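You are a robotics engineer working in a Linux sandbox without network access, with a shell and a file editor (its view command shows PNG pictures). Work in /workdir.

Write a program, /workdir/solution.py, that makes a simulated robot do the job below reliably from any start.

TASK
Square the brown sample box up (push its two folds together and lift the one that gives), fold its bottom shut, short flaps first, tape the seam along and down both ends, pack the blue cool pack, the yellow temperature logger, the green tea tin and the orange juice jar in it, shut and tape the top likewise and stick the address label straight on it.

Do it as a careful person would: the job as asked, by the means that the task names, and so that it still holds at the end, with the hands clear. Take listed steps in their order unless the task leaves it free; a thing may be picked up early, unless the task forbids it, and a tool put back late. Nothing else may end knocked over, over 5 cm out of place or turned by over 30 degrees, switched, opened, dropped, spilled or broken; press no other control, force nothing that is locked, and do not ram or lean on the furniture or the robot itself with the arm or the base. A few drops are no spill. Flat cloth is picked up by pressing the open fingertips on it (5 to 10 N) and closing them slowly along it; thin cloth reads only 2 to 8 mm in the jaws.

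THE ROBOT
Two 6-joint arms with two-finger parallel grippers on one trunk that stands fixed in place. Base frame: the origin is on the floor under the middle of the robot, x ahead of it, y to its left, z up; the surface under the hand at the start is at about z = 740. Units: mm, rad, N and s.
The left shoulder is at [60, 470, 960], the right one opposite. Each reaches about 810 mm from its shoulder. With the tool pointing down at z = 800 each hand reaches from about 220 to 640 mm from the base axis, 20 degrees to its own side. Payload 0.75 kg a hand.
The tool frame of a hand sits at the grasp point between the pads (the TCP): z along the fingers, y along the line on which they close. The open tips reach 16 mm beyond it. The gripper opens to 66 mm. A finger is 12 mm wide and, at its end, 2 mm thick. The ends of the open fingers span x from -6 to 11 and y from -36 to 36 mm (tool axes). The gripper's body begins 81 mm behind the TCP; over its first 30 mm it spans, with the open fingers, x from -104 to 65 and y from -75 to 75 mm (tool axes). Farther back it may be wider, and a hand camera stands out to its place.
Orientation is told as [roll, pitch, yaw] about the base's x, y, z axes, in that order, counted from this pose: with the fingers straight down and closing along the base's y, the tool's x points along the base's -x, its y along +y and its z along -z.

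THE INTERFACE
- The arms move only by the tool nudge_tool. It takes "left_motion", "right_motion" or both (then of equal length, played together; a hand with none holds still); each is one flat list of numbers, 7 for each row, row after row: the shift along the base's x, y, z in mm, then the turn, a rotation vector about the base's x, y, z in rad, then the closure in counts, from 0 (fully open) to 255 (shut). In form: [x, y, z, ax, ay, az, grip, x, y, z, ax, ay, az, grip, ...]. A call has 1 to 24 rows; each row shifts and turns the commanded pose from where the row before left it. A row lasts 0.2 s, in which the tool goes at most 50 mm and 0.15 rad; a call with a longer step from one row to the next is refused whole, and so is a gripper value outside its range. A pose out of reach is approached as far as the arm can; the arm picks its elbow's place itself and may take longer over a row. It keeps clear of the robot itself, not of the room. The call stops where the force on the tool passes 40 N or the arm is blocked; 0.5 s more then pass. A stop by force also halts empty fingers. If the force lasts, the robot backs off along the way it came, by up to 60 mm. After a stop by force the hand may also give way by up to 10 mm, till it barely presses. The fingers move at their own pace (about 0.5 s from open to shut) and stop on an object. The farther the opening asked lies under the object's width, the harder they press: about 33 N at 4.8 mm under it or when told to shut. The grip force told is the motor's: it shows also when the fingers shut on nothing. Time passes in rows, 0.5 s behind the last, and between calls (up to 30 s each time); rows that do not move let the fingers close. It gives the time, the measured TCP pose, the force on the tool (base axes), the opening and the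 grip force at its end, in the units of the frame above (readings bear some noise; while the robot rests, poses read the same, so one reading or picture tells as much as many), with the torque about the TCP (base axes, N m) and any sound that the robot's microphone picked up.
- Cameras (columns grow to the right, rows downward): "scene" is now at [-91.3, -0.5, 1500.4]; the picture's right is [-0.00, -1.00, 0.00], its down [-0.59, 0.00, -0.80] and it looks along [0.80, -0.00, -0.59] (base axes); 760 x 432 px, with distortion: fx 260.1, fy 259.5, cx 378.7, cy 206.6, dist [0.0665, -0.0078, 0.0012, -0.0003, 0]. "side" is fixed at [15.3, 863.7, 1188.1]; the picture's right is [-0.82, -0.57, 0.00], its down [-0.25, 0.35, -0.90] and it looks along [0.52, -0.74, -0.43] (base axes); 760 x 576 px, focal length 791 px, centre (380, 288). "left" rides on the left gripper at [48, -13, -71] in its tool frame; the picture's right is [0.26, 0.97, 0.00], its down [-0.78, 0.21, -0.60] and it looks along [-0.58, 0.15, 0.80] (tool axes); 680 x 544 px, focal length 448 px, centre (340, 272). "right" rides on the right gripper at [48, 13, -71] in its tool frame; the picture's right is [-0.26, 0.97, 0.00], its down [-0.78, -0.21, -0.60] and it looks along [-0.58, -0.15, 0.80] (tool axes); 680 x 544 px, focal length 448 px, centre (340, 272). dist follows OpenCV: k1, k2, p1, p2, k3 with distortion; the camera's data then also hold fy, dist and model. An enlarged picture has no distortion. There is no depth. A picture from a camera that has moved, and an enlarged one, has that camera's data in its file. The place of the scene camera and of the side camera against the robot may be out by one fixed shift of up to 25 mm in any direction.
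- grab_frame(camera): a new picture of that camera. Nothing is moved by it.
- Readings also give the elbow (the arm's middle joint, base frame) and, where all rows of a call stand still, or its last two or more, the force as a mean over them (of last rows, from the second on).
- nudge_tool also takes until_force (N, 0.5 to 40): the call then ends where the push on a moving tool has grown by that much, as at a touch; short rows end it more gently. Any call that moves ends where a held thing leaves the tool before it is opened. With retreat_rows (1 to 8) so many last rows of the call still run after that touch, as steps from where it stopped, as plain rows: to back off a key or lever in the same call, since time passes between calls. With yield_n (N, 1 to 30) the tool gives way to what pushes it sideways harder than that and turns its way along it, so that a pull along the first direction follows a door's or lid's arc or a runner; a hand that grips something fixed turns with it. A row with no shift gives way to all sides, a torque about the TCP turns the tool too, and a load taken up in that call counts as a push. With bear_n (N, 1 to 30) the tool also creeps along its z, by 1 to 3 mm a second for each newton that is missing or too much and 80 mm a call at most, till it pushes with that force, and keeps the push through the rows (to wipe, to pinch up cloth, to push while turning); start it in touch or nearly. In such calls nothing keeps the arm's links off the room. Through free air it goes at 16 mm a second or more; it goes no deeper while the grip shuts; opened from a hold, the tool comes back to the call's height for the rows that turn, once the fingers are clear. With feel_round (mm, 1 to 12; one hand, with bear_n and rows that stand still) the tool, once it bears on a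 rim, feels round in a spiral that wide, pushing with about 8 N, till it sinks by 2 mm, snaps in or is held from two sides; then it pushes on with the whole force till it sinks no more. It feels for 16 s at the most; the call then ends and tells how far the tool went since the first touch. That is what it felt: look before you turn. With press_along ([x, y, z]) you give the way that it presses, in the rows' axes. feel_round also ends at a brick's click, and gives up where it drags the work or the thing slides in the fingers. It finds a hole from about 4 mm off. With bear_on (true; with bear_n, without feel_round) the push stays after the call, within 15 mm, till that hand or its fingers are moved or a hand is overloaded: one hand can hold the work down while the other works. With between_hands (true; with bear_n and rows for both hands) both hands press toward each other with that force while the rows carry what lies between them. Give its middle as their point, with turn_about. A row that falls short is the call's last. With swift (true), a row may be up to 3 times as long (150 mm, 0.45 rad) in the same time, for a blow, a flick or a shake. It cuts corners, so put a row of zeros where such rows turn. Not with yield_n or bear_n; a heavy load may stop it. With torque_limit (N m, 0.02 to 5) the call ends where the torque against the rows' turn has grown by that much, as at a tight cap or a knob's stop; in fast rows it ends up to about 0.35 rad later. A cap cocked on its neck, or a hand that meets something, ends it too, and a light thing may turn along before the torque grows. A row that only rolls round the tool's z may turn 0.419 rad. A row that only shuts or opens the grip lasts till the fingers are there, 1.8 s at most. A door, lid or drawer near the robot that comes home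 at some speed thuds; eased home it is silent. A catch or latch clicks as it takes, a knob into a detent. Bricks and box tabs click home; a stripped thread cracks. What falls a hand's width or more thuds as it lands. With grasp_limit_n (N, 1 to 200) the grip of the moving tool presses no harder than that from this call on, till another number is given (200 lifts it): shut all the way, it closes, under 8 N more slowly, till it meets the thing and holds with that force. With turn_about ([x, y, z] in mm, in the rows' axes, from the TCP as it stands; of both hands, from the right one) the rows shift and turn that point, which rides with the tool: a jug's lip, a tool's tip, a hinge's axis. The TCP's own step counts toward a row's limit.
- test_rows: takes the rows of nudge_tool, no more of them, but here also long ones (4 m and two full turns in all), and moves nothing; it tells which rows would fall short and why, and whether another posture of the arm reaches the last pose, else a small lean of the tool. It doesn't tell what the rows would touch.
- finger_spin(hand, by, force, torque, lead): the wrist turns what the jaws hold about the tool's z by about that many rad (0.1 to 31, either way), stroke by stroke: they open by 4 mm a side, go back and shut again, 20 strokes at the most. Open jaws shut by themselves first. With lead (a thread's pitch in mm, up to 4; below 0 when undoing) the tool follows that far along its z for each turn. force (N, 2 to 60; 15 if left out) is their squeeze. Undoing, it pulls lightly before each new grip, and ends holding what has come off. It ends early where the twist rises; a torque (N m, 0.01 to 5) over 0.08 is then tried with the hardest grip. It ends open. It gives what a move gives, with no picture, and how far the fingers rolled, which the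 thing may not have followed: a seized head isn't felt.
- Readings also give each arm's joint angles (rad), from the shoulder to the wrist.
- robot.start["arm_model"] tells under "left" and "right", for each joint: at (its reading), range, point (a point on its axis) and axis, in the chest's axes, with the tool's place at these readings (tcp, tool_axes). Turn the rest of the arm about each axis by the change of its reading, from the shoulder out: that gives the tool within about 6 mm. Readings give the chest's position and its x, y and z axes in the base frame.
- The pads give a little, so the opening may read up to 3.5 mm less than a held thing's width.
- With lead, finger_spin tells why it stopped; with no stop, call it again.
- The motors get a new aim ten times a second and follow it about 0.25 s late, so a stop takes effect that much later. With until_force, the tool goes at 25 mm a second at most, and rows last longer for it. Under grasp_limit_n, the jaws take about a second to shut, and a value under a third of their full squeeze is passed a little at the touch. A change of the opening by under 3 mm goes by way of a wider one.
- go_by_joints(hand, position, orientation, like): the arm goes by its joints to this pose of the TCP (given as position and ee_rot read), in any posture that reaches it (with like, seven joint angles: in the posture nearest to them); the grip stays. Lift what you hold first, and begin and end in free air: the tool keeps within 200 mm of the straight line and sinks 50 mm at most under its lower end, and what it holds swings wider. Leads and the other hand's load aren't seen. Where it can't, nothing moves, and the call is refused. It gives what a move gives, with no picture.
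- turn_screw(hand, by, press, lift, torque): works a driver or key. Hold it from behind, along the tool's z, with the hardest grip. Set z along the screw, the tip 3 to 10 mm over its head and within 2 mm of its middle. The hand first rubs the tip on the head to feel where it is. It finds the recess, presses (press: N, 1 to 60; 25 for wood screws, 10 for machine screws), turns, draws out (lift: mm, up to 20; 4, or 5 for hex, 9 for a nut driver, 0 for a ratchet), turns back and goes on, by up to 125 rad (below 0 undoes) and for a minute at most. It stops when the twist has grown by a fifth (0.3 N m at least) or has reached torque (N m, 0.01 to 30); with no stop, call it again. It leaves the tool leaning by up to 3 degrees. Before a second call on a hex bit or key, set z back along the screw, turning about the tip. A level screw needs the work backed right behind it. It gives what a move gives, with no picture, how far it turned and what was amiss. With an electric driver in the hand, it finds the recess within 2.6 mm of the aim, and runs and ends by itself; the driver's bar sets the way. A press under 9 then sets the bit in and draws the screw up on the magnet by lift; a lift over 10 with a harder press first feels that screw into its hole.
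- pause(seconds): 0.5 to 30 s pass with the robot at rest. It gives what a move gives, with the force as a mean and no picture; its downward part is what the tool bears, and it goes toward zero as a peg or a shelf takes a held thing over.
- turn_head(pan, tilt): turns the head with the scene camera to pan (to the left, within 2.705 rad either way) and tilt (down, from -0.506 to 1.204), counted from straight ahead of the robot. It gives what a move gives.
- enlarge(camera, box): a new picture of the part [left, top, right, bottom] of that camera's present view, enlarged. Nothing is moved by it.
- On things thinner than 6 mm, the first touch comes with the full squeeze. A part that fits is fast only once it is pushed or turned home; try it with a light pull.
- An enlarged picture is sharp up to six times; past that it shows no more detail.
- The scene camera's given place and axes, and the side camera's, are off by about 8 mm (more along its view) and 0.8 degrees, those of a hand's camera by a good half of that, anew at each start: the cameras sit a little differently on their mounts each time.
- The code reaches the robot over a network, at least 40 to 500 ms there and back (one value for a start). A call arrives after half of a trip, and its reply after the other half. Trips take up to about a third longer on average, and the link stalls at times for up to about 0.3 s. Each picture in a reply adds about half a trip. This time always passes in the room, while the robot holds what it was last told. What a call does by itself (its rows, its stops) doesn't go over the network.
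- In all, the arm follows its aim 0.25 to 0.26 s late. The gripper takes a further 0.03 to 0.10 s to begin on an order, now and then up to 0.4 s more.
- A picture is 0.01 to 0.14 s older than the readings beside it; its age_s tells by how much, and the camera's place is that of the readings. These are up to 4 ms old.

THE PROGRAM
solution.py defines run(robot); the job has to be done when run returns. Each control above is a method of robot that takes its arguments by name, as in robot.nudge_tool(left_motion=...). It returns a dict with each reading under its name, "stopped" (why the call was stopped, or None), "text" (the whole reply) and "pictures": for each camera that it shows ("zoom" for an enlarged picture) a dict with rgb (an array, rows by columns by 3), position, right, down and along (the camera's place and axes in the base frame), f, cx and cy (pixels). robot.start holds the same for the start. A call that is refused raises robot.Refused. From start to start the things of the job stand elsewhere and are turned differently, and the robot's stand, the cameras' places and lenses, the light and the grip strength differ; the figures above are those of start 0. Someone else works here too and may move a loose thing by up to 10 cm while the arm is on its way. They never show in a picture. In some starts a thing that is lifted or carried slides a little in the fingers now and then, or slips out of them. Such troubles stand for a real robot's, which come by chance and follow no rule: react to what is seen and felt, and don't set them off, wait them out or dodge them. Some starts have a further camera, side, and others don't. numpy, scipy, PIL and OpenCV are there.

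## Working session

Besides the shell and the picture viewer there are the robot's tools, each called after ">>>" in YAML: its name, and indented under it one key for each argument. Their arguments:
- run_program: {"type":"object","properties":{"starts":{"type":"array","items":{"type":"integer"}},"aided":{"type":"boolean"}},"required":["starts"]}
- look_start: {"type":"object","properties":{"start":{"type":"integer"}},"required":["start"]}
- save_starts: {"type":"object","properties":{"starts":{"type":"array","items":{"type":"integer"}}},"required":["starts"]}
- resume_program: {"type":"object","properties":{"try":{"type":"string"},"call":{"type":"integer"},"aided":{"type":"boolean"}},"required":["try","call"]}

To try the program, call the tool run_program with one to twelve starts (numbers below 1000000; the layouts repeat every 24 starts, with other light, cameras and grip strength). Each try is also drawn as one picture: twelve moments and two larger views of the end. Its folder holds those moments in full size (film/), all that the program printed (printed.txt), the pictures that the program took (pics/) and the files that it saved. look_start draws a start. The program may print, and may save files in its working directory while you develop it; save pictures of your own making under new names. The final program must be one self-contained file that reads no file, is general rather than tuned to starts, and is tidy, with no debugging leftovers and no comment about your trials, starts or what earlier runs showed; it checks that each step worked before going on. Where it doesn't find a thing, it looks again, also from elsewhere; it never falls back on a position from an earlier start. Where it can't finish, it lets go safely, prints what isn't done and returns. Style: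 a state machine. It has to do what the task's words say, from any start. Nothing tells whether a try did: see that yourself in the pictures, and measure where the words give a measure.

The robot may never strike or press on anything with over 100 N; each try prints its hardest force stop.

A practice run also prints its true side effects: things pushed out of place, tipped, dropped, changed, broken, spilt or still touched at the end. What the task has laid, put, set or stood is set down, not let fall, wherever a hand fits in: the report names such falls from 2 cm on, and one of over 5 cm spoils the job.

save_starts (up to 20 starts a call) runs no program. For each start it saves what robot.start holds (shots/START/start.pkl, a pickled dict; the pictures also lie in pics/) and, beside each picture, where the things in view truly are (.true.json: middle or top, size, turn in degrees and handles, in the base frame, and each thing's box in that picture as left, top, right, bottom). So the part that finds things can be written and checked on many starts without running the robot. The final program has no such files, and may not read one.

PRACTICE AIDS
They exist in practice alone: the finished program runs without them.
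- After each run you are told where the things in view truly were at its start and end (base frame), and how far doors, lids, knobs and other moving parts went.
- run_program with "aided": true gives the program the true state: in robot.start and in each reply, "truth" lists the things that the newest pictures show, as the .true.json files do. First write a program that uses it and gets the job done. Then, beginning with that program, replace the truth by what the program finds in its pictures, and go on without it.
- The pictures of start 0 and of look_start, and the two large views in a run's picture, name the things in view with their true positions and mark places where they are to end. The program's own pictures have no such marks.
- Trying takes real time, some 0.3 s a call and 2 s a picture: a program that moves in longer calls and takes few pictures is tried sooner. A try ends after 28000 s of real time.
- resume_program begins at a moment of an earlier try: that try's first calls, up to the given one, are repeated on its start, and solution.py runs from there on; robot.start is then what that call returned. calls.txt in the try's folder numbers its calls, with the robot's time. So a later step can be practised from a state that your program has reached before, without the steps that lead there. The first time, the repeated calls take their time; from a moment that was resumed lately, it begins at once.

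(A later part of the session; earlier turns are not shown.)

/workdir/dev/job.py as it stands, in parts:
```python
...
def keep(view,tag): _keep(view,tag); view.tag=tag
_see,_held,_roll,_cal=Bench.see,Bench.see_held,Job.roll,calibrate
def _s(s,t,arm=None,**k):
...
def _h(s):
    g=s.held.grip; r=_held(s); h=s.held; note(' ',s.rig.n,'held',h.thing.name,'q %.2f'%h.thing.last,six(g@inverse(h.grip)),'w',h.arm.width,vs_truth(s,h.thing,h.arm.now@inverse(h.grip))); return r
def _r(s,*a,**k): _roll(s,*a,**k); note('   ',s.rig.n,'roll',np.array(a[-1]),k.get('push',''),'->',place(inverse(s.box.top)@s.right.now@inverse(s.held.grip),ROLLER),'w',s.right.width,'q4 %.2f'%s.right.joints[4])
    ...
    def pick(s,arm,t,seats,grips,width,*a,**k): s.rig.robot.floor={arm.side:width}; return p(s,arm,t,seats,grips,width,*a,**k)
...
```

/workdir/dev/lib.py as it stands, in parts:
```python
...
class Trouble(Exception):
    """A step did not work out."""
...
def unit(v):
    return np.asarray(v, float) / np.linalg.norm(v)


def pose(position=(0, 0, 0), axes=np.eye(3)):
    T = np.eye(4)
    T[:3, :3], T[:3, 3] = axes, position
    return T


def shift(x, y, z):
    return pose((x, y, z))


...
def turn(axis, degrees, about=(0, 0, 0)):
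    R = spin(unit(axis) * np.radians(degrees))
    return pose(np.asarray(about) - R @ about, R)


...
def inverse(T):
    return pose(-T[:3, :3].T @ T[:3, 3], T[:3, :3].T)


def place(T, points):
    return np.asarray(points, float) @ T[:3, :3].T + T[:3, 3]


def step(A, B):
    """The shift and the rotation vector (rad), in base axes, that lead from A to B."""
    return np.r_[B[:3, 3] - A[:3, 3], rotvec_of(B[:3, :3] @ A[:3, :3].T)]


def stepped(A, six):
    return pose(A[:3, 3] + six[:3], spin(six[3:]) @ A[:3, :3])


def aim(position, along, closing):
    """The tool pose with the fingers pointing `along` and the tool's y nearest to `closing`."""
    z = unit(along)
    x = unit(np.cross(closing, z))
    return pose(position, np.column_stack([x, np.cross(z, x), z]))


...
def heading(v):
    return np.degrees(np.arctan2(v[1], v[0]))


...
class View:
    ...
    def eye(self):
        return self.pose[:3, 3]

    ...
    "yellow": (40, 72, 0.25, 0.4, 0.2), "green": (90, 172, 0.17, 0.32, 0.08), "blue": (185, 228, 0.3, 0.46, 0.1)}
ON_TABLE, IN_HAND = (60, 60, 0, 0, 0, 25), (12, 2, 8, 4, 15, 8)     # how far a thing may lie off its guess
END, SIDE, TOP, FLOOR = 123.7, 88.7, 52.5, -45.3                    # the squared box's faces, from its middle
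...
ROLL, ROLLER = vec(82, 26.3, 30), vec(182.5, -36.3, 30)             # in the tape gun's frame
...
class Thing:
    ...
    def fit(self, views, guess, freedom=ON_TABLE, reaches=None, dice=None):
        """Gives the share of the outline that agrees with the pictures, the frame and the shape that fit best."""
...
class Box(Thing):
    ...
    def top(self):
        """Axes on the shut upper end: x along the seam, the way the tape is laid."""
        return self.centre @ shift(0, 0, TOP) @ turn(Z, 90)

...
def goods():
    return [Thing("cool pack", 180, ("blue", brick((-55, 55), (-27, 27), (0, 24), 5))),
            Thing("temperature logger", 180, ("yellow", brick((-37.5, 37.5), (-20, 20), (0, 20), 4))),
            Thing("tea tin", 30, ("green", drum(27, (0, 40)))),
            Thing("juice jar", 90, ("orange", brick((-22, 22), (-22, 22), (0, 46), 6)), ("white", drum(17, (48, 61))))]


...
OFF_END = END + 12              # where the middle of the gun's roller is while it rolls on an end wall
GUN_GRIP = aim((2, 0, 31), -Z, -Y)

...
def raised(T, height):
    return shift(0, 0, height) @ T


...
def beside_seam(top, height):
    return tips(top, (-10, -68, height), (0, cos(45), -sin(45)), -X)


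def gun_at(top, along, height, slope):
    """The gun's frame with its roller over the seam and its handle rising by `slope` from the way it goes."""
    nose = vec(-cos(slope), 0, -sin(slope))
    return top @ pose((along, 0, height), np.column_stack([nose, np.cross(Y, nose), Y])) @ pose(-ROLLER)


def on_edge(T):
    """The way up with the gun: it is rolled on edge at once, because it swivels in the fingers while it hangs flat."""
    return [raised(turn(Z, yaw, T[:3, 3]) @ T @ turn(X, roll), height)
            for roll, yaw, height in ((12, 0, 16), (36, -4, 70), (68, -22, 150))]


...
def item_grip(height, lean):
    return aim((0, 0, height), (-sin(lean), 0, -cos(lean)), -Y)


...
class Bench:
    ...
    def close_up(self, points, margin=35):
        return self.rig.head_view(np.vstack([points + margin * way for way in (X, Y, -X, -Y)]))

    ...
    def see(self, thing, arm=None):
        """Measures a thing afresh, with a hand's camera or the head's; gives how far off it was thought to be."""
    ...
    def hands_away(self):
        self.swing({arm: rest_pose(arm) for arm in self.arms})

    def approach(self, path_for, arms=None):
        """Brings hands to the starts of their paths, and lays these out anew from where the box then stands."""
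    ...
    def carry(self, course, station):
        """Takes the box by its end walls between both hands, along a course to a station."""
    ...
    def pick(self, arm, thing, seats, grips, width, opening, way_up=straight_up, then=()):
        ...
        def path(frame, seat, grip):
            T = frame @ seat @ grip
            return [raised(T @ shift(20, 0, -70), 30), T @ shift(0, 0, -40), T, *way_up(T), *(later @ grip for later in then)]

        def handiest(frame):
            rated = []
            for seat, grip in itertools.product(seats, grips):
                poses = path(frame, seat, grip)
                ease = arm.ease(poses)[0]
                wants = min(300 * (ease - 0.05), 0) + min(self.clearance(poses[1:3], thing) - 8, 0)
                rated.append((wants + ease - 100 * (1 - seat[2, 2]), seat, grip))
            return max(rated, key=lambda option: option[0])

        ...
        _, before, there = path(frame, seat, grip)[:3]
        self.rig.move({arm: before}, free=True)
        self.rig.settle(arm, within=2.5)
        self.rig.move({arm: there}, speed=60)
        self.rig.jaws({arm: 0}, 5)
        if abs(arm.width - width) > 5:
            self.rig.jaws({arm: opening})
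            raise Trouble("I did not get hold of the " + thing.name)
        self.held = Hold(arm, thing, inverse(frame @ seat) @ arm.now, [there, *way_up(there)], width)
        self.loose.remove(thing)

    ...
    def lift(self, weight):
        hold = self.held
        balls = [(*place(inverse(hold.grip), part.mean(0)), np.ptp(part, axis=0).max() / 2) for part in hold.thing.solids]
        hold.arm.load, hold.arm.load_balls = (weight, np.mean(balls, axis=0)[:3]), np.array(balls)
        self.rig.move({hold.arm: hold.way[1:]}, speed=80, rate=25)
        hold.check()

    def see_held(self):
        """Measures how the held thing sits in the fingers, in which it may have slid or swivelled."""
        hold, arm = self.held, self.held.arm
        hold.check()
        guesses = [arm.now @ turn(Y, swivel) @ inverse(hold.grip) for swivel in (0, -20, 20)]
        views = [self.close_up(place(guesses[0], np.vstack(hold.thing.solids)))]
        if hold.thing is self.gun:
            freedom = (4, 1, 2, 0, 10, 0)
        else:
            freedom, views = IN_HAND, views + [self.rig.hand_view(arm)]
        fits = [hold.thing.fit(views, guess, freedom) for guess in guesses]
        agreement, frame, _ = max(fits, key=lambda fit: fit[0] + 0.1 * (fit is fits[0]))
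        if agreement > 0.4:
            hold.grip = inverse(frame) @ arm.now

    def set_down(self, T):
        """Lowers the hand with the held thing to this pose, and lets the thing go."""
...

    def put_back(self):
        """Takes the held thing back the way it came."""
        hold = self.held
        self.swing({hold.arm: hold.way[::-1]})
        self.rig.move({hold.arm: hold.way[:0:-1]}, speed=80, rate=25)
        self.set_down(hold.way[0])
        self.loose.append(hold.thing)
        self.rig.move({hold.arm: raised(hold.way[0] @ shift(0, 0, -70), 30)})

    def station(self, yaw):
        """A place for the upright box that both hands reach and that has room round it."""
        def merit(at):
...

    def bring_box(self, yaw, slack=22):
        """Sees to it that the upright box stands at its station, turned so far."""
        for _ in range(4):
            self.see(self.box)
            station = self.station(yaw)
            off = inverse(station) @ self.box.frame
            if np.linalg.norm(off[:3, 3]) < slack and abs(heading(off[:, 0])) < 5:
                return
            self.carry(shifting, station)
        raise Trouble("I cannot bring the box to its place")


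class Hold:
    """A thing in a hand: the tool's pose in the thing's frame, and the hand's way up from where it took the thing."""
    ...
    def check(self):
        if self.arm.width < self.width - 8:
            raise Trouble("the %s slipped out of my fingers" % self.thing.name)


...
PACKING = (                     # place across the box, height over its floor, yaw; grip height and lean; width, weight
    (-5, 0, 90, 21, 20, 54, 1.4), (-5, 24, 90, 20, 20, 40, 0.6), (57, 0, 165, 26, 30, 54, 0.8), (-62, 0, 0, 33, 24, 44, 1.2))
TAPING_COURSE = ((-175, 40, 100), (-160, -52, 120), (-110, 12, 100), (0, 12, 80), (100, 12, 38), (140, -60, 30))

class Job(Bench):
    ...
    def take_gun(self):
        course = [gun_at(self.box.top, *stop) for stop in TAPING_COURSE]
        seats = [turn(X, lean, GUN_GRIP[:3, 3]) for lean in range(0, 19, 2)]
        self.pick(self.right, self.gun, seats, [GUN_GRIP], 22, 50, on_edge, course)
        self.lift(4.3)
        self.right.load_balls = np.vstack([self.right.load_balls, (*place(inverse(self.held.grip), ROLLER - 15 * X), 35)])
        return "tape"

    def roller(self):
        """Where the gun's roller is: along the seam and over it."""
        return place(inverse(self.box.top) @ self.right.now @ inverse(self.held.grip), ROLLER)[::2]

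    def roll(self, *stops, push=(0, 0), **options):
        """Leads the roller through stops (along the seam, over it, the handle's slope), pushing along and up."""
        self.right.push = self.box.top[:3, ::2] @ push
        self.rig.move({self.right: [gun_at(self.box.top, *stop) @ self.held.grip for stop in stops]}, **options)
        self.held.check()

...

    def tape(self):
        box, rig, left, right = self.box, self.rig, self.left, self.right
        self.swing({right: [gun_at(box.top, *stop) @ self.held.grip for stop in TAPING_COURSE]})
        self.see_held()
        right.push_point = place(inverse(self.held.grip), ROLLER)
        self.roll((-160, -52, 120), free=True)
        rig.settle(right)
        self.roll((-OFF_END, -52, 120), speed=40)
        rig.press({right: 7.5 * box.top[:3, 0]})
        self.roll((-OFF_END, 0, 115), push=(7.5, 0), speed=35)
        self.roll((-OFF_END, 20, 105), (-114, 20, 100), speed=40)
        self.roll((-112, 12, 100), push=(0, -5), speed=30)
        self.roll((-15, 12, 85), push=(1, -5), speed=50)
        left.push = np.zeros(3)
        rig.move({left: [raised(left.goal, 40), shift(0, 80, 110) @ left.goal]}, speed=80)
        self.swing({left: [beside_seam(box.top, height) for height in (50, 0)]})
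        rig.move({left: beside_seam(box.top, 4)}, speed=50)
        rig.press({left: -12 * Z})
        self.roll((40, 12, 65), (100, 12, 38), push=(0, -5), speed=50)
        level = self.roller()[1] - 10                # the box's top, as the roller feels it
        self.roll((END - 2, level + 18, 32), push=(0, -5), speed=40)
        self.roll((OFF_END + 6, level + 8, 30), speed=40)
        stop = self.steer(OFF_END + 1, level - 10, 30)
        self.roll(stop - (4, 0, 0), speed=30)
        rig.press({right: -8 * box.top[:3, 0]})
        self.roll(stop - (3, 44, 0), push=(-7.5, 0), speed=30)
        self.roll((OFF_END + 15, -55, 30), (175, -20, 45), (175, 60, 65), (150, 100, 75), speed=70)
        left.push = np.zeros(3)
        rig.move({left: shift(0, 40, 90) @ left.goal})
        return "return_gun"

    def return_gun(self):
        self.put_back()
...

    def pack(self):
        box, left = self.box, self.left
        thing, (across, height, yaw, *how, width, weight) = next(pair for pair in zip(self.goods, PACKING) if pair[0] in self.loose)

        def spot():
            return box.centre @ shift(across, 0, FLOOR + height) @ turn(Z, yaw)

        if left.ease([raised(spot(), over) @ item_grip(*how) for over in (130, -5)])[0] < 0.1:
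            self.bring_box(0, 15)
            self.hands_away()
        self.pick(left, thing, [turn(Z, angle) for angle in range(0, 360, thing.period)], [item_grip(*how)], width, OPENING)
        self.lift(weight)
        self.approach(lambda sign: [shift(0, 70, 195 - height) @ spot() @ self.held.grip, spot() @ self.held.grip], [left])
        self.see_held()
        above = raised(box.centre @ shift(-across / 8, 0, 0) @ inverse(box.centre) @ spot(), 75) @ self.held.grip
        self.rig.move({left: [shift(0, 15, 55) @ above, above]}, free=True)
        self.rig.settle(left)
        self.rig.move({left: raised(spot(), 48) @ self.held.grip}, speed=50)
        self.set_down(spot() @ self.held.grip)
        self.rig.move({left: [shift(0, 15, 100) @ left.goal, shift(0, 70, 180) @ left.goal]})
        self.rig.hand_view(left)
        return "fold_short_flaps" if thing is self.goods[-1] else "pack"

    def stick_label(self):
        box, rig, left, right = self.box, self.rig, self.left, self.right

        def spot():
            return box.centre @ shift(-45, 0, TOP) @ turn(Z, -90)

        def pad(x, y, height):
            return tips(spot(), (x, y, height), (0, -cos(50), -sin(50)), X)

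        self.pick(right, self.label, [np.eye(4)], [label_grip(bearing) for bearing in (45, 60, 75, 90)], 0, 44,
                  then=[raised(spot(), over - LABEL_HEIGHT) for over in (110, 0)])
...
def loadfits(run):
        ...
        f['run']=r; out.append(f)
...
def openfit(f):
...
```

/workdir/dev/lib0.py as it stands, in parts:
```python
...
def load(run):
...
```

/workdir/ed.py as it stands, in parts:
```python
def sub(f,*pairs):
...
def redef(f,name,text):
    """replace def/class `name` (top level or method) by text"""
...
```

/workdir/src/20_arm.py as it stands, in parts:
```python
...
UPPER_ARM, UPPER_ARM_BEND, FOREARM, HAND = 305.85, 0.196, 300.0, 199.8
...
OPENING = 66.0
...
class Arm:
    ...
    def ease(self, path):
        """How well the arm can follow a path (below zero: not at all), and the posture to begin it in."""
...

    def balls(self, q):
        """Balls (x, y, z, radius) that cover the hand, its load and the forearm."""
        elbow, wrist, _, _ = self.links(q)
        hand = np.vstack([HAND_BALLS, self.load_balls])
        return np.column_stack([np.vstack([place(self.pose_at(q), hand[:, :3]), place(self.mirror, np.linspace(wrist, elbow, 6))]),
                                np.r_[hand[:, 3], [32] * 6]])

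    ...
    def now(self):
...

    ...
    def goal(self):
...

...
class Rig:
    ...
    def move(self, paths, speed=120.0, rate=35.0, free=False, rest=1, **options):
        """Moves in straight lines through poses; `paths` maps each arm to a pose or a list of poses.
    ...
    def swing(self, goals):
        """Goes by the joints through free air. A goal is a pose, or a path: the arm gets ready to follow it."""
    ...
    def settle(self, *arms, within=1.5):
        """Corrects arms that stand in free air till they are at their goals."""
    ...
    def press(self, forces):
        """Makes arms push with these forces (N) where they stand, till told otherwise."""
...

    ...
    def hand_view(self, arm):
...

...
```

```bash
cd /workdir && python3 - <<'E'
from ed import *
sub('pk',"for t in rep.get('truth',[])})","for t in rep.get('truth',[]) if 'centre' in t or 'top' in t})","p=place(B,t['centre'])","p=place(B,t.get('centre',(0,0,0)))")
E
./pk 047; grep -n "held\|== pack\|== fold_short" runs/047_start3/notes.txt | cut -c1-200
```

```text
047_start0 277:pack(-6,-1,19 y-1 t0) 296:logger(-6,0,41 y-1 t0) 323:tin(55,6,24 y-22 t0) 369:jar(-61,-0,34 y6 t0)
047_start3 262:pack(-6,-1,19 y1 t0) 288:logger(-3,-1,41 y1 t0) 307:logger(-17,-1,41 y-5 t0) 307:tin(56,-4,24 y29 t0) 331:pack(6,-2,19 y1 t0) 331:logger(12,-2,41 y-1 t0) 331:tin(59,-4,24 y28 t0) 331:jar(-53,0,25 y-3 t90)
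047_start6
047_start9 284:pack(-6,1,19 y0 t0) 310:logger(-5,2,41 y2 t0) 337:logger(-21,1,41 y-2 t0) 337:tin(54,4,24 y-21 t0) 362:pack(5,0,19 y1 t0) 362:logger(9,-1,41 y2 t0) 362:tin(58,4,24 y-23 t0) 362:jar(-54,-4,25 y1 t90)
18:== fold_short_flaps bottom call 90 t 178 cpu 13
37:  149 held tape gun q 0.01 [-3.2  0.2  0.7  0.   6.8 -0. ] w 21.8 true off [-3.4  1.9  1.4] [-3.2  1.4  3.9] tilt 99
82:== pack top call 239 t 497 cpu 22
86:  250 held cool pack q 0.98 [ 1.5  1.3 -0.8  1.7  1.  -0.7] w 53.4 true off [-2.3  0.3 13.4] yaw 0.0 tilt 0
87:== pack top call 262 t 532 cpu 23
91:  276 held temperature logger q 1.00 [-0.3  2.1  0.8  0.7 -0.7 -1.4] w 38.8 true off [-0.2 -0.9  9.6] yaw 1.9 tilt 1
92:== pack top call 288 t 573 cpu 24
96:  299 held tea tin q 0.71 [ -0.2  -1.8  -8.   -0.2 -12.3   1.4] w 50.4 true off [ 8.2  1.7 25.8] yaw 42.9 tilt 1
97:== pack top call 307 t 605 cpu 25
101:  319 held juice jar q 0.46 [-1.7 -0.3 -1.1 -2.1 -0.6 -6.8] w 44.8 true off [ 2.5  0.6 31.2] yaw 1.1 tilt 0
102:== fold_short_flaps top call 331 t 650 cpu 26
121:  390 held tape gun q 0.00 [-1.9  0.3  1.  -0.   7.6  0. ] w 21.6 true off [-3.8  1.3  1.2] [-3.5  0.7  2. ] tilt 99
```

```bash
cd /workdir && cat dev/lib.py | head -20; grep -n -A14 "def loadfits" dev/off.py; cat fv
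```

```text
"""Makes up the brown sample box, packs it, tapes it shut and labels it.

Lengths are in mm, angles in degrees unless they belong to joints, poses are 4 x 4 matrices.
"""
import itertools

import cv2
import numpy as np
from scipy import ndimage
from scipy.optimize import least_squares
from scipy.spatial.distance import cdist
from scipy.spatial.transform import Rotation

# ---------------------------------------------------------------- geometry

X, Y, Z = np.eye(3)
TABLE = 740.0


class Trouble(Exception):
23:def loadfits(run):
24-    r='/workdir/runs/'+run.replace('_','_start'); out=[]
25-    for f in pickle.load(open(r+'/fits.pkl','rb')):
26-        f['run']=r; out.append(f)
27-    return out
28-def openfit(f):
29-    t=allthings()[f['name']]; t.shape,t.play=f['shape'].copy(),f['play'].copy()
30-    if f['stage']: t.stage=f['stage']
31-    vs=[loadview(f"{f['run']}/views/{tag}.pkl") for tag in f['views']]
32-    for v,s in zip(vs,f['shaded']): v.shaded=np.unpackbits(s)[:v.hidden.size].reshape(v.hidden.shape)>0
33-    return t,vs
#!/usr/bin/env python3
# fv run_start:call ... : overlays of saved fits -> v/m.png
import sys; sys.path.insert(0,'/workdir/dev')
from lib import *
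ims=[]
for a in sys.argv[1:]:
    run,ns=a.split(':')
    for n in ns.split(','):
        f=[f for f in loadfits(run) if f['n']==int(n)][-1]; t,vs=openfit(f)
        for v in vs: im=overlay(v,t,*f['r'][1:]); cv2.putText(im,f'{run}:{n}',(4,16),0,.55,(255,255,0),1); ims.append(im)
grid(ims,3,480)
```

```bash
cd /workdir && ./fv 047_3:299,047_3:319 2>&1 | tail -3
```

```text
    run,ns=a.split(':')
    ^^^^^^
ValueError: too many values to unpack (expected 2)
```

```bash
cd /workdir && ./fv 047_3:299,319 047_9:323,324,325,326 2>&1 | tail -1; ./fv 047_3:299,319
```

```text
IndexError: list index out of range
```

View /workdir/v/m.png

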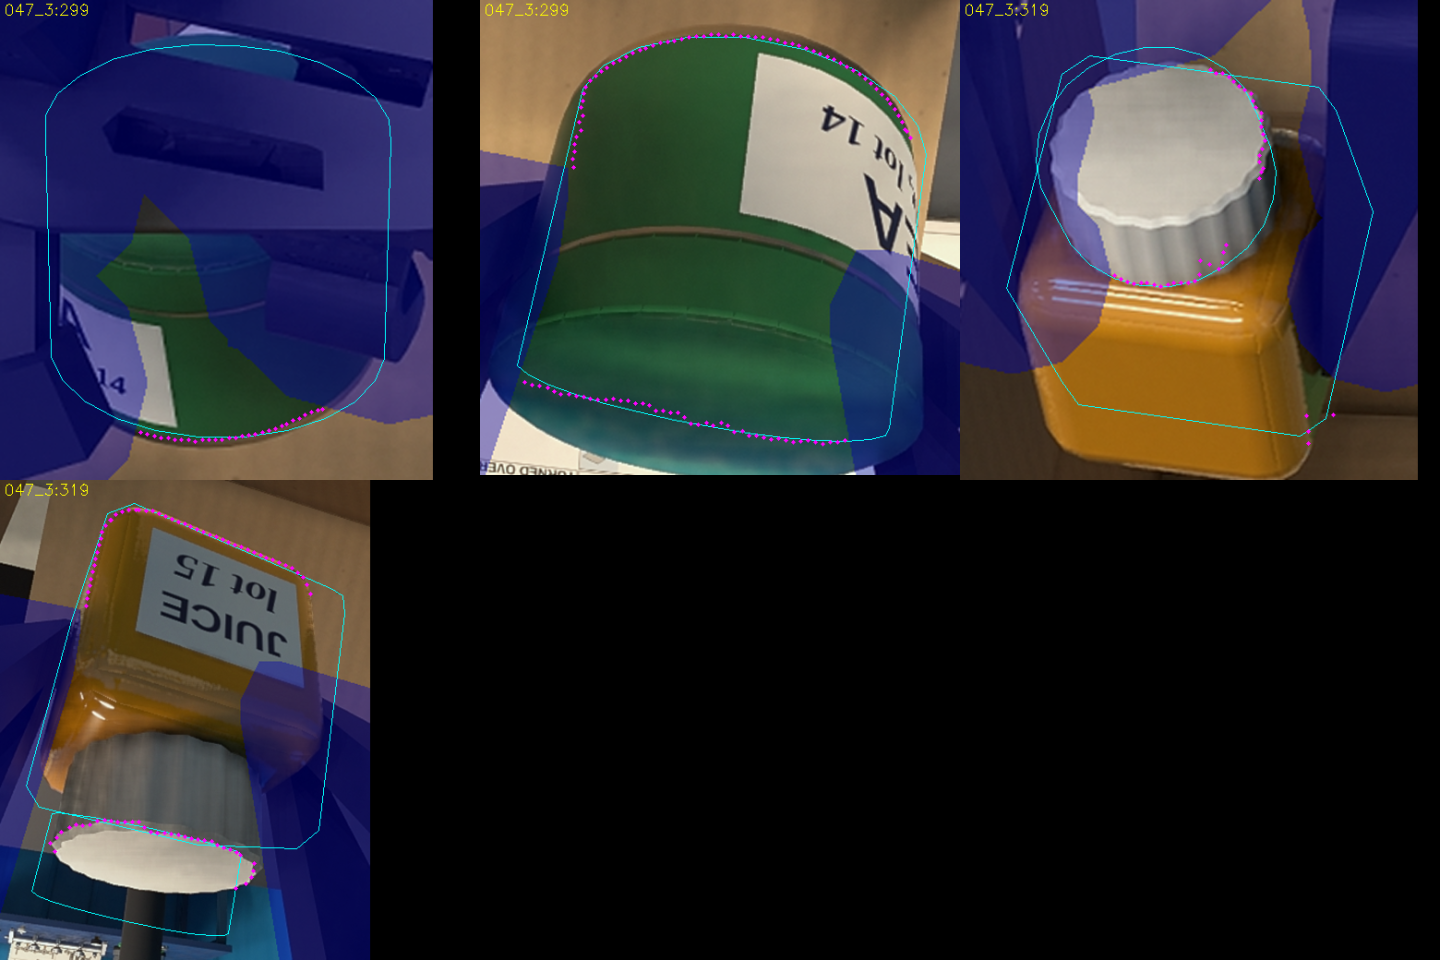

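```bash
cd /workdir && cat > dev/a40.py <<'E'
from lib import *
import glob
for run in ('047_0','047_3','047_9','045_9'):
    seen=set()
    for f in loadfits(run):
        if len(f['views'])==2 and f['n'] not in seen:
            seen.add(f['n']); t,vs=openfit(f)
            T=pickle.load(open(f"{f['run']}/views/{f['views'][1]}.pkl",'rb'))['truth']; n=next(n for n in T if n.endswith(t.name))
            c=place(f['gauge'],T[n]['centre']); h=np.vstack(t.solids)[:,2].max()/2
            o=[f"{run} {t.name[-6:]} none {(place(inverse(f['guess']),c)-h*Z).round(1)}"]
            for tag,v,fr in (('xyz2',vs,(4,2,5,0,0,0)),('xyz1',vs[1:],(4,2,5,0,0,0)),('z2',vs,(0,0,5,0,0,0))):
                q,F,_=t.fit(v,f['guess'],fr,reaches=(10,6,4)); o.append(f"{tag} {q:.2f} {(place(inverse(F),c)-h*Z).round(1)}")
            print(' | '.join(o))
E
./b dev/job.py >/dev/null; cd dev && python3 a40.py
```

```text
047_0 l pack none [-0.8 -0.9  1. ] | xyz2 0.91 [-3.1 -0.3  1.6] | xyz1 0.92 [-0.6 -0.3  2. ] | z2 0.85 [-0.8 -0.9  1.2]
047_0 logger none [0.3 0.5 0.7] | xyz2 1.00 [-0.3 -0.5  0.5] | xyz1 0.99 [ 0.2 -0.6  1.3] | z2 0.98 [0.3 0.5 1.1]
047_0 ea tin none [-0.4 -5.9 -1.1] | xyz2 0.77 [4.7 0.4 3.8] | xyz1 0.98 [5.4 0.5 5.4] | z2 0.37 [-0.4 -5.9  3.8]
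047_0 ce jar none [ 2.4 -3.3  0. ] | xyz2 0.61 [ 2.2 -0.5  0.4] | xyz1 0.63 [3.1 0.1 1. ] | z2 0.50 [ 2.4 -3.3  0.4]
047_3 l pack none [-0.6  1.3  0.7] | xyz2 0.98 [-2.2  0.5  1.9] | xyz1 1.00 [2.4 0.6 2.2] | z2 0.98 [-0.6  1.3  2.6]
047_3 logger none [-0.7  1.1  0.4] | xyz2 1.00 [ 0.3 -0.1  0.6] | xyz1 1.00 [0.8 0.1 0.6] | z2 0.87 [-0.7  1.1  2.4]
047_3 ea tin none [ 2.2  0.1 -1.1] | xyz2 0.53 [3.8 1.5 2.7] | xyz1 0.67 [7.9 1.9 8.8] | z2 0.53 [2.2 0.1 0.6]
047_3 ce jar none [ 0.6  1.1 -0.4] | xyz2 0.54 [2.7 1.1 0.8] | xyz1 0.75 [2.9 2.  0.9] | z2 0.49 [0.6 1.1 0.2]
047_9 l pack none [-0.7 -0.2  1. ] | xyz2 0.99 [-2.4 -0.7  1.8] | xyz1 1.00 [ 1.2 -0.6  1.8] | z2 0.97 [-0.7 -0.2  2.3]
047_9 logger none [ 0.4 -3.3  0.5] | xyz2 1.00 [ 0.4 -1.2  0.9] | xyz1 1.00 [ 0.6 -1.   0.6] | z2 0.83 [ 0.4 -3.3 -0.2]
047_9 ea tin none [ 1.5 -4.  -0.5] | xyz2 0.63 [ 3.3 -0.2  2.4] | xyz1 0.71 [ 4.3 -0.1  3.7] | z2 0.44 [ 1.5 -4.   0.9]
047_9 ce jar none [-0.6 -0.  -0.4] | xyz2 0.63 [3.5 0.1 0.6] | xyz1 0.81 [3.2 0.7 0.4] | z2 0.49 [-0.6 -0.  -0.7]
045_9 pe gun none [39.6 16.9  3.7] | xyz2 0.11 [42.1 16.7  3.5] | xyz1 0.05 [40.5 18.4  8.4] | z2 0.10 [39.6 16.9  3.5]
045_9 pe gun none [ 46.9  14.1 -16.7] | xyz2 0.02 [ 47.6  13.8 -17.3] | xyz1 0.01 [ 46.9  13.4 -18.6] | z2 0.02 [ 46.9  14.1 -16.6]
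045_9 l pack none [-1.2  1.3  0.1] | xyz2 0.99 [-2.2 -0.2  1.5] | xyz1 1.00 [ 1.1 -0.2  1.3] | z2 0.77 [-1.2  1.3  3.4]
045_9 logger none [ 0.7 -3.   0.7] | xyz2 1.00 [-0.7 -0.9  0.8] | xyz1 1.00 [ 0.2 -0.6  0.7] | z2 0.76 [ 0.7 -3.  -0. ]
045_9 ea tin none [ 0.1  1.  -5.3] | xyz2 0.51 [ 1.1  1.7 -0.2] | xyz1 0.70 [ 1.1  1.5 -0.2] | z2 0.52 [ 0.1  1.  -1.1]
045_9 ce jar none [ 1.6  1.4 -0.6] | xyz2 0.51 [ 3.  -0.3  0. ] | xyz1 0.65 [ 2.4  0.2 -0.3] | z2 0.42 [ 1.6  1.4 -0.6]
```

```bash
cd /workdir && python3 - <<'E'
from ed import *
sub(55,"aim((2, 0, 31), -Z, -Y)","aim((5, 0, 31), -Z, -Y)","((12, 0, 16), (36, -4, 70), (68, -22, 150))","((22, 0, 13), (48, -6, 72), (65, -22, 150))")
sub(20,'''    def balls(self, q):''','''    def within_reach(self, T):
        """The same pose, drawn toward the shoulder if it lies too far out."""
        out = place(T, -HAND * Z) - self.shoulder
        return pose(-unit(out) * max(np.linalg.norm(out) - 580, 0)) @ T

    def balls(self, q):''')
sub(50,"ON_TABLE, IN_HAND = (60, 60, 0, 0, 0, 25), (12, 2, 8, 4, 15, 8)     #","ON_TABLE, IN_HAND = (60, 60, 0, 0, 0, 25), (4, 1, 2, 0, 10, 0)      #")
sub(60,"return [raised(T @ shift(20, 0, -70), 30), T @ shift(0, 0, -40), T, *way_up(T), *(later @ grip for later in then)]",
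"""look = arm.within_reach(raised(T @ shift(20, 0, -70), 30))
            return [look, T @ shift(0, 0, -40), T, *way_up(T), *(later @ grip for later in then)]""",
"for seat, grip in itertools.product(seats, grips):","for seat, (rank, grip) in itertools.product(seats, enumerate(grips)):",
"wants + ease - 100 * (1 - seat[2, 2])","wants + ease - 100 * (1 - seat[2, 2]) - rank * (thing is self.gun)",
"""        self.held = Hold(arm, thing, inverse(frame @ seat) @ arm.now, [there, *way_up(there)], width)
""","""        miss = step(np.eye(4), inverse(there) @ arm.now) * (1, 0, 1, 0, 1, 0)       # the jaws take up the rest
        self.held = Hold(arm, thing, grip @ stepped(np.eye(4), miss), [there, *way_up(there)], width)
""",
"seats, [GUN_GRIP], 22","seats, [GUN_GRIP @ turn(Y, tilt) for tilt in (0, 5, 10)], 22",
"TAPING_COURSE = ((-175, 40, 100), (-160, -52, 120), (-110, 12, 100), (0, 12, 80), (100, 12, 38), (140, -60, 30))",
"TAPING_COURSE = ((-175, 40, 100), (-160, -46, 120), (-110, 12, 88), (0, 12, 80), (128, 12, 66), (137, 0, 30), (137, -36, 30))",
"(57, 0, 165, 26, 30, 54, 0.8), (-62, 0, 0, 33, 24, 44, 1.2))","(60, -3, 165, 26, 30, 54, 0.8), (-66, -3, 0, 33, 24, 44, 1.2))")
redef(60,'see_held','''
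    def see_held(self):
        """Measures how the held thing sits in the fingers, in which it may have slid or swivelled."""
        hold, arm = self.held, self.held.arm
        hold.check()
        guesses = [arm.now @ turn(Y, swivel) @ inverse(hold.grip) for swivel in (0, -8, -16, -26)]
        view = self.close_up(place(guesses[0], np.vstack(hold.thing.solids)), 70)
        agreement, frame, _ = max((hold.thing.fit([view], guess, IN_HAND) for guess in guesses), key=lambda fit: fit[0])
        if agreement > 0.3:
            hold.grip = inverse(frame) @ arm.now
        return agreement
''')
redef(60,'put_back','''
    def put_back(self):
        """Takes the held thing back the way it came."""
        arm, thing = self.held.arm, self.held.thing
        way = [pose(7 * unit((arm.shoulder - thing.frame[:3, 3]) * (1, 1, 0))) @ T for T in self.held.way]
        self.swing({arm: way[::-1]})
        self.rig.move({arm: way[:0:-1]}, speed=80, rate=25)
        self.set_down(way[0])
        self.loose.append(thing)
        self.rig.move({arm: arm.within_reach(raised(way[0] @ shift(0, 0, -70), 30))})
''')
redef(60,'bring_box','''
    def bring_box(self, yaw, slack=22):
        """Sees to it that the upright box stands at its station, turned so far."""
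        for _ in range(4):
            self.see(self.box)
            station = self.station(yaw)
            off = inverse(station) @ self.box.frame
            if np.linalg.norm(off[:3, 3]) < slack and abs(heading(off[:, 0])) < 6:
                return
            lag = 0.1 * (self.goods[0] not in self.loose)           # the filled box trails the hands
            self.carry(shifting, station @ turn(Z, -lag * heading(off[:, 0])))
        raise Trouble("I cannot bring the box to its place")
''')
redef(60,'steer','''
    def roll_on(self, stop, axis, mark, **options):
        """Leads the roller to a stop and on along an axis, till it has got to a mark in spite of the tape's drag."""
        stop, way = np.array(stop, float), (1, -1)[axis]
        for _ in range(5):
            self.roll(stop, speed=40, **options)
            short = way * (mark - self.roller()[axis])
            if short < 0:
                return stop
            stop[axis] += way * (short + 2)
        raise Trouble("the tape gun is caught")
''')
redef(60,'tape','''
    def tape(self):
        box, rig, left, right = self.box, self.rig, self.left, self.right
        self.swing({right: [gun_at(box.top, *stop) @ self.held.grip for stop in TAPING_COURSE]})
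        self.see_held()
        right.push_point = place(inverse(self.held.grip), ROLLER)
        self.roll((-160, -46, 120), free=True)
        rig.settle(right)
        self.roll((-OFF_END, -46, 120), speed=40)
        rig.press({right: 7 * box.top[:3, 0]})
        self.roll((-OFF_END, 8, 120), push=(7, 0), speed=35)
        self.roll((-OFF_END, 20, 105), (-114, 20, 88), speed=40)
        self.roll((-112, 12, 85), push=(0, -5), speed=30)
        self.roll((-15, 12, 80), push=(1, -5), speed=50)
        left.push = np.zeros(3)
        rig.move({left: [raised(left.goal, 40), shift(0, 80, 110) @ left.goal]}, speed=80)
        self.swing({left: [beside_seam(box.top, height) for height in (50, 0)]})
        rig.move({left: beside_seam(box.top, 4)}, speed=50)
        rig.press({left: -12 * Z})
        self.roll_on((130, 12, 66), 0, 126, push=(0, -5))
        self.roll((OFF_END + 1, 10, 35), free=True)
        self.roll((OFF_END, -2, 30), free=True, speed=40)
        stop = self.roll_on((OFF_END, -7, 30), 1, -5, free=True)
        self.roll(stop - (3, 0, 0), speed=30)
        rig.press({right: -7.5 * box.top[:3, 0]})
        self.roll(stop - (3, 32, 0), push=(-7.5, 0), speed=30)
        self.roll(stop - (3, 32, -28), push=(-4, 0))
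        self.roll((OFF_END + 25, -25, 58), (175, 60, 65), (150, 100, 75), speed=70)
        left.push = np.zeros(3)
        rig.move({left: shift(0, 40, 90) @ left.goal})
        return "return_gun"
''')
redef(60,'pack','''
    def pack(self):
        box, left = self.box, self.left
        thing, (across, height, yaw, *how, width, weight) = next(pair for pair in zip(self.goods, PACKING) if pair[0] in self.loose)

        def spot(over=0.0, spread=1.0):
            return box.centre @ shift(across * spread, 0, FLOOR + height + over) @ turn(Z, yaw)

        def sinks(over, spread):
            self.rig.move({left: spot(over, spread) @ grip}, speed=50)
            return left.now[2, 3] < left.goal[2, 3] + 8

        if left.ease([spot(over) @ item_grip(*how) for over in (130, -5)])[0] < 0.1:
            self.bring_box(0, 15)
            self.hands_away()
        self.pick(left, thing, [turn(Z, angle) for angle in range(0, 360, thing.period)], [item_grip(*how)], width, OPENING)
        self.lift(weight)
        grip = self.held.grip
        self.approach(lambda sign: [shift(0, 70, 0) @ spot(195 - height) @ grip, spot() @ grip], [left])
        above = spot(75, 0.85) @ grip
        self.rig.move({left: [shift(0, 15, 55) @ above, above]}, free=True)
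        self.rig.settle(left)
        for spread in (1, 1.08, 1.16):
            self.rig.move({left: [raised(left.goal, max(spot(55)[2, 3] - (left.goal @ inverse(grip))[2, 3], 0)), spot(55, spread) @ grip]}, speed=50)
            if sinks(28, spread) and sinks(10, spread):
                break
        else:
            raise Trouble("the %s does not go down into the box" % thing.name)
        self.set_down(spot(0, spread) @ grip)
        self.rig.move({left: [shift(0, 15, 100) @ left.goal, shift(0, 70, 180) @ left.goal]})
        self.rig.hand_view(left)
        return "fold_short_flaps" if thing is self.goods[-1] else "pack"
''')
sub('dev/job.py',"'q %.2f'%h.thing.last,six","'q %.2f'%r,six")
E
./b dev/job.py && ./dry.py 3 | tail -3
```

```text
JUMP turn_over right [ 0.9  0.1  2.2  0.  -0.4 -1.2] [ 1.   0.1  2.3  0.5 -0.4 -1.5]
ended in done top call 397
dry ok 397 calls 747 s
```

>>> resume_program:
  try: "047_start6"
  call: 123
  aided: true

```text
start 6: the program ran to its end; ended at 345 s after 55 calls; force stops 0; side effects: none; picture: runs/048_start6/film.png
truly, at the start (base frame, mm): brown sample box middle [459.0, 48.0, 742.0], turned -82.0 degrees; blue cool pack middle [454.0, 355.0, 752.0], turned -19.0 degrees; brown sample box inside top [415.0, 41.0, 828.0], turned -82.0 degrees; yellow temperature logger middle [681.0, 257.0, 750.0], turned -97.0 degrees; green tea tin middle [332.0, 302.0, 760.0], turned 48.0 degrees; orange juice jar middle [561.0, 248.0, 770.0], turned 8.0 degrees; address label middle [420.0, -567.0, 815.0], turned -94.0 degrees; brown sample box back bottom flap middle [391.0, -134.0, 752.0], turned to 0.0 degrees (shut 90.0, open 0.0); brown sample box front bottom flap middle [366.0, 34.0, 742.0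], turned to 0.0 degrees (shut 90.0, open 0.0); brown sample box back wall middle [484.0, -120.0, 752.0], turned to 178.0 degrees (shut 90.0, open 0.0); brown sample box left bottom flap middle [365.0, 69.0, 749.0], turned to 0.0 degrees (shut 90.0, open 0.0); brown sample box left wall middle [454.0, 83.0, 749.0], turned to 2.0 degrees (shut 90.0, open 0.0); brown sample box back top flap middle [577.0, -107.0, 752.0], turned to 0.0 degrees (shut 90.0, open 0.0); brown sample box front top flap middle [552.0, 62.0, 742.0], turned to 0.0 degrees (shut 90.0, open 0.0); brown sample box left top flap middle [543.0, 96.0, 749.0], turned to 0.0 degrees (shut 90.0, open 0.0); red tape gun middle [526.0, -359.0, 769.0], turned 15.0 degrees
truly, at the end (base frame, mm): brown sample box middle [296.0, 29.0, 876.0], turned -11.0 degrees; blue cool pack middle [454.0, 355.0, 752.0], turned -19.0 degrees; brown sample box inside top [313.0, 114.0, 921.0], turned -11.0 degrees; yellow temperature logger middle [681.0, 257.0, 750.0], turned -97.0 degrees; green tea tin middle [332.0, 302.0, 760.0], turned 48.0 degrees; orange juice jar middle [561.0, 248.0, 770.0], turned 8.0 degrees; address label middle [420.0, -567.0, 815.0], turned -94.0 degrees; label feeder middle [446.0, -569.0, 777.0], turned -94.0 degrees; brown sample box back wall middle [325.0, 201.0, 876.0], turned to 88.2 degrees (shut 90.0, open 0.0); brown sample box back bottom flap middle [316.0, 158.0, 927.0], turned to 89.7 degrees (shut 90.0, open 0.0); brown sample box left bottom flap middle [233.0, 132.0, 923.0], turned to 90.2 degrees (shut 90.0, open 0.0); brown sample box back top flap middle [325.0, 200.0, 783.0], turned to 0.2 degrees (shut 90.0, open 0.0); brown sample box left wall middle [191.0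, 139.0, 876.0], turned to 91.8 degrees (shut 90.0, open 0.0); brown sample box right bottom flap middle [387.0, 98.0, 923.0], turned to 90.0 degrees (shut 90.0, open 0.0); brown sample box front bottom flap middle [304.0, 72.0, 927.0], turned to 90.3 degrees (shut 90.0, open 0.0); red tape gun middle [558.0, -343.0, 769.0], turned 17.0 degrees
truly, parts that move: brown sample box back bottom flap turns from 90 (shut) to 0 (open) degrees: 0 at the start, 0 to 90.3 on the way, 89.7 at the end; brown sample box front bottom flap turns from 90 (shut) to 0 (open) degrees: 0 at the start, 0 to 90.3 on the way, 90.3 at the end; brown sample box back wall turns from 90 (shut) to 0 (open) degrees: 178 at the start, 45 to 178 on the way, 88.2 at the end; brown sample box left bottom flap turns from 90 (shut) to 0 (open) degrees: 0 at the start, 0 to 158.8 on the way, 90.2 at the end; brown sample box left wall turns from 90 (shut) to 0 (open) degrees: 2 at the start, 2 to 135 on the way, 91.8 at the end; brown sample box back top flap turns from 90 (shut) to 0 (open) degrees: 0 at the start, -1.6 to 0.7 on the way, 0.2 at the end; brown sample box front top flap turns from 90 (shut) to 0 (open) degrees: 0 at the start, 0 to 3.5 on the way, 0.7 at the end; brown sample box left top flap turns from 90 (shut) to 0 (open) degrees: 0 at the start, -0.1 to 0 on the way, -0.1 at the end
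ended in check_tape bottom call 178
EXC Trouble('the right arm does not reach') [('main', 1909), ('check_tape', 1685), ('swing', 1244), ('swing', 437)]
real 126 cpu 4
```

```bash
cd /workdir && cut -c1-190 runs/048_start6/notes.txt; ./gp 048_6 128 172
```

```text
== take_gun bottom call 123 t 233 cpu 1
  124 see tape gun q 0.92 moved 0.3 [ 486.7 -383.6] 15.4  no truth
  128 see tape gun q 0.56 moved 1.9 [ 488.3 -384. ] 15.2  true off [ 1.3 -0.1  0. ] [ 1.6 -1.6  0. ] tilt 0
== tape bottom call 133 t 253 cpu 2
  135 held tape gun q 0.43 [-6.6  0.   3.   0.  11.6  0. ] w 22.0 true off [ 1.4  2.8 -1.1] [ 1.8  2.7 -2. ] tilt 102
    136 roll [-160  -46  120]  -> [-161.6   -0.9  -41.4] w 22.0 q4 -0.79
    141 roll [-135.7  -46.   120. ]  -> [-138.8    0.   -57.5] w 22.0 q4 -0.75
    142 press r 7N off [-7.9  8.2 -7.1] F [13.4 -0.4 -6.6]
    143 roll [-135.7    8.   120. ] (7, 0) -> [-121.8   -3.     0.7] w 22.9 q4 -0.73
    144 roll [-114   20   88]  -> [-120.4   -0.3   16.6] w 21.7 q4 -0.36
  ! 145 ['heard: rip']
    145 roll [-112   12   85] (0, -5) -> [-124.     5.2    0.3] w 22.6 q4 -0.33
  ! 146 ['heard: rip, rip']
    146 roll [-15  12  80] (1, -5) -> [-48.7   8.7 -20.2] w 32.2 q4 -0.11
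  ! 147 ['heard: snap']
    150 press l 12N off [ 0.9 -1.1 -3.6] F [-6.4  6.4 21.1]
    152 roll [130.  12.  66.] (0, -5) -> [99.1 -0.5 -5. ] w 32.1 q4 -0.52
    153 roll [158.9  12.   66. ] (0, -5) -> [156.5   0.4   0.7] w 30.5 q4 -0.57
    154 roll [136.7  10.   35. ]  -> [140.9  -0.7   7.5] w 23.6 q4 -0.82
  ! 155 ['heard: rip']
    155 roll [135.7  -2.   30. ]  -> [136.8  -0.7   4.6] w 23.4 q4 -0.85
    156 roll [135.7  -7.   30. ]  -> [134.7  -1.3   2.8] w 23.4 q4 -0.85
    157 roll [135.7 -16.8  30. ]  -> [134.   -0.7  -9.1] w 24.7 q4 -0.85
    158 roll [132.7 -16.8  30. ]  -> [131.3  -3.1 -13.5] w 24.9 q4 -0.83
    159 press r 7N off [19.5 -7.   2.3] F [-0.2  5.3 -0.7]
    160 roll [132.7 -48.8  30. ] (-7.5, 0) -> [103.   -5.9 -32. ] w 26.7 q4 -0.87
    161 roll [132.7 -48.8  58. ] (-4, 0) -> [110.2  -9.9 -17.6] w 29.4 q4 -0.60
  ! 162 ['heard: snap, rip']
    162 roll [150 100  75]  -> [158.8   3.2  81. ] w 21.5 q4 -0.43
== return_gun bottom call 164 t 316 cpu 2
  ! 165 ['heard: snap']
== check_tape bottom call 174 t 338 cpu 3
  178 see box q 0.65 moved inf [305. 116.] 80.1 [90. 90. 90. 90. 90.] br[-87.2  -4.8  -1.3] ba[87.2 -2.  -1.3] le[  1.8 118.5  -1.3] bbf=90 bw=88 fbf=90 lbf=90 lw=92 rbf=90
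129 grip [ 2. 73.] pitch -2 yaw 0 tilt 0 read [-443.  174. -125.] true [-439.  167. -173.] w 49.7 
130 grip [ 3. 32.] pitch -2 yaw 1 tilt 0 read [-440.  170. -167.] true [-439.  167. -173.] w 49.7 
131 grip [ 4. 32.] pitch -1 yaw -0 tilt 2 read [-440.  171. -167.] true [-440.  169. -171.] w 23.5 
132 grip [ 1. 29.] pitch -11 yaw 0 tilt 75 read [-460.  208.  -44.] true [-446.  178.  -52.] w 22.0 
133 grip [ 1. 29.] pitch -11 yaw 0 tilt 75 read [-459.  208.  -44.] true [-446.  178.  -52.] w 22.0 
134 grip [ 4. 31.] pitch -11 yaw 0 tilt 102 read [-176.   -1.   49.] true [-180.  -35.   51.] w 22.0 
136 grip [ 5. 31.] pitch -11 yaw -0 tilt 90 read [-162.   -1.  -41.] true [-163.   -2.  -43.] w 22.0 
137 grip [ 5. 31.] pitch -11 yaw 0 tilt 90 read [-162.   -1.  -43.] true [-164.   -1.  -46.] w 22.0 
138 grip [ 5. 31.] pitch -11 yaw 1 tilt 90 read [-163.   -1.  -44.] true [-166.   -2.  -47.] w 22.0 
139 grip [ 5. 31.] pitch -11 yaw -0 tilt 90 read [-162.   -1.  -44.] true [-163.   -2.  -45.] w 22.0 
140 grip [ 6. 31.] pitch -11 yaw -0 tilt 89 read [-159.    1.  -46.] true [-160.    1.  -47.] w 22.0 
141 grip [ 5. 31.] pitch -11 yaw 0 tilt 89 read [-139.    0.  -57.] true [-141.   -1.  -59.] w 22.0 
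142 grip [ 4. 31.] pitch -12 yaw 7 tilt 89 read [-125.   -3.  -53.] true [-142.   -4.  -70.] w 23.0 
143 grip [ 4. 31.] pitch -12 yaw 7 tilt 89 read [-122.   -3.    1.] true [-140.   -6.  -17.] w 22.9 
144 grip [ 2. 31.] pitch -13 yaw 1 tilt 91 read [-120.   -0.   17.] true [-127.   -6.   12.] w 21.7 
145 grip [ 1. 30.] pitch -12 yaw 3 tilt 90 read [-124.    5.    0.] true [-137.    2.   -5.] w 22.6 rip
146 grip [-5. 30.] pitch -12 yaw 27 tilt 82 read [-49.   9. -20.] true [-138.    9.   -4.] w 32.2 rip, rip
147 grip [-14.  26.] pitch -31 yaw 1 tilt 106 read [ -6.   6. -17.] true [-15. -54. -29.] w 21.7 snap
148 grip [-14.  26.] pitch -30 yaw 2 tilt 106 read [ -6.   7. -16.] true [-17. -53. -29.] w 21.7 
149 grip [-14.  27.] pitch -27 yaw 2 tilt 103 read [ -9.   8. -17.] true [-20. -42. -32.] w 21.7 
150 grip [-14.  27.] pitch -27 yaw 2 tilt 103 read [-10.   8. -17.] true [-24. -41. -32.] w 21.7 
152 grip [-23.  24.] pitch -30 yaw 26 tilt 93 read [99. -0. -5.] true [  2. -52.  27.] w 32.1 
153 grip [-23.  23.] pitch -27 yaw 24 tilt 93 read [156.   0.   1.] true [ 66. -46.  22.] w 30.5 
154 grip [-26.  21.] pitch -25 yaw 9 tilt 96 read [141.  -1.   8.] true [ 94. -40.  19.] w 23.6 
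155 grip [-26.  20.] pitch -25 yaw 8 tilt 94 read [137.  -1.   5.] true [ 94. -41.  18.] w 23.4 rip
156 grip [-27.  21.] pitch -25 yaw 8 tilt 94 read [135.  -1.   3.] true [ 92. -42.  18.] w 23.4 
157 grip [-25.  20.] pitch -26 yaw 13 tilt 93 read [134.  -1.  -9.] true [ 85. -43.  19.] w 24.7 
158 grip [-26.  21.] pitch -25 yaw 15 tilt 92 read [131.  -3. -13.] true [ 78. -43.  19.] w 24.9 
159 grip [-25.  21.] pitch -25 yaw 14 tilt 91 read [113.  -5. -15.] true [ 61. -45.  18.] w 25.2 
160 grip [-25.  21.] pitch -24 yaw 18 tilt 87 read [103.  -6. -32.] true [ 49. -42.  18.] w 26.7 
161 grip [-26.  21.] pitch -23 yaw 24 tilt 91 read [110. -10. -18.] true [ 26. -45.  19.] w 29.4 
162 grip [-30.  19.] pitch -20 yaw 0 tilt 96 read [159.   3.  81.] true [148. -17.  47.] w 21.5 snap, rip
163 grip [-30.  19.] pitch -20 yaw 1 tilt 96 read [159.   3.  82.] true [148. -17.  48.] w 21.5 
164 grip [-30.  19.] pitch -20 yaw 1 tilt 96 read [159.   2.  83.] true [146. -18.  49.] w 21.5 
165 grip [-28.  20.] pitch -20 yaw 0 tilt 101 read [103. -47. 163.] true [113. -75. 137.] w 21.5 snap
168 grip [-35.  12.] pitch -52 yaw 5 tilt 81 read [-436.  185.  -52.] true [-357.   81.  -67.] w 21.8 
169 grip [-33.  19.] pitch -12 yaw 6 tilt 27 read [-418.  155. -181.] true [-431.  111. -166.] w 22.5 
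170 grip [-33.  20.] pitch -7 yaw 4 tilt 5 read [-430.  169. -193.] true [-450.  128. -169.] w 21.9 
171 grip [-37.  32.] pitch -3 yaw 3 tilt 0 read [-437.  174. -162.] true [-454.  131. -173.] w 36.0 
172 grip [-42.  62.] pitch -3 yaw 4 tilt 0 read [-439.  180. -136.] true [-454.  131. -174.] w 36.0 
```

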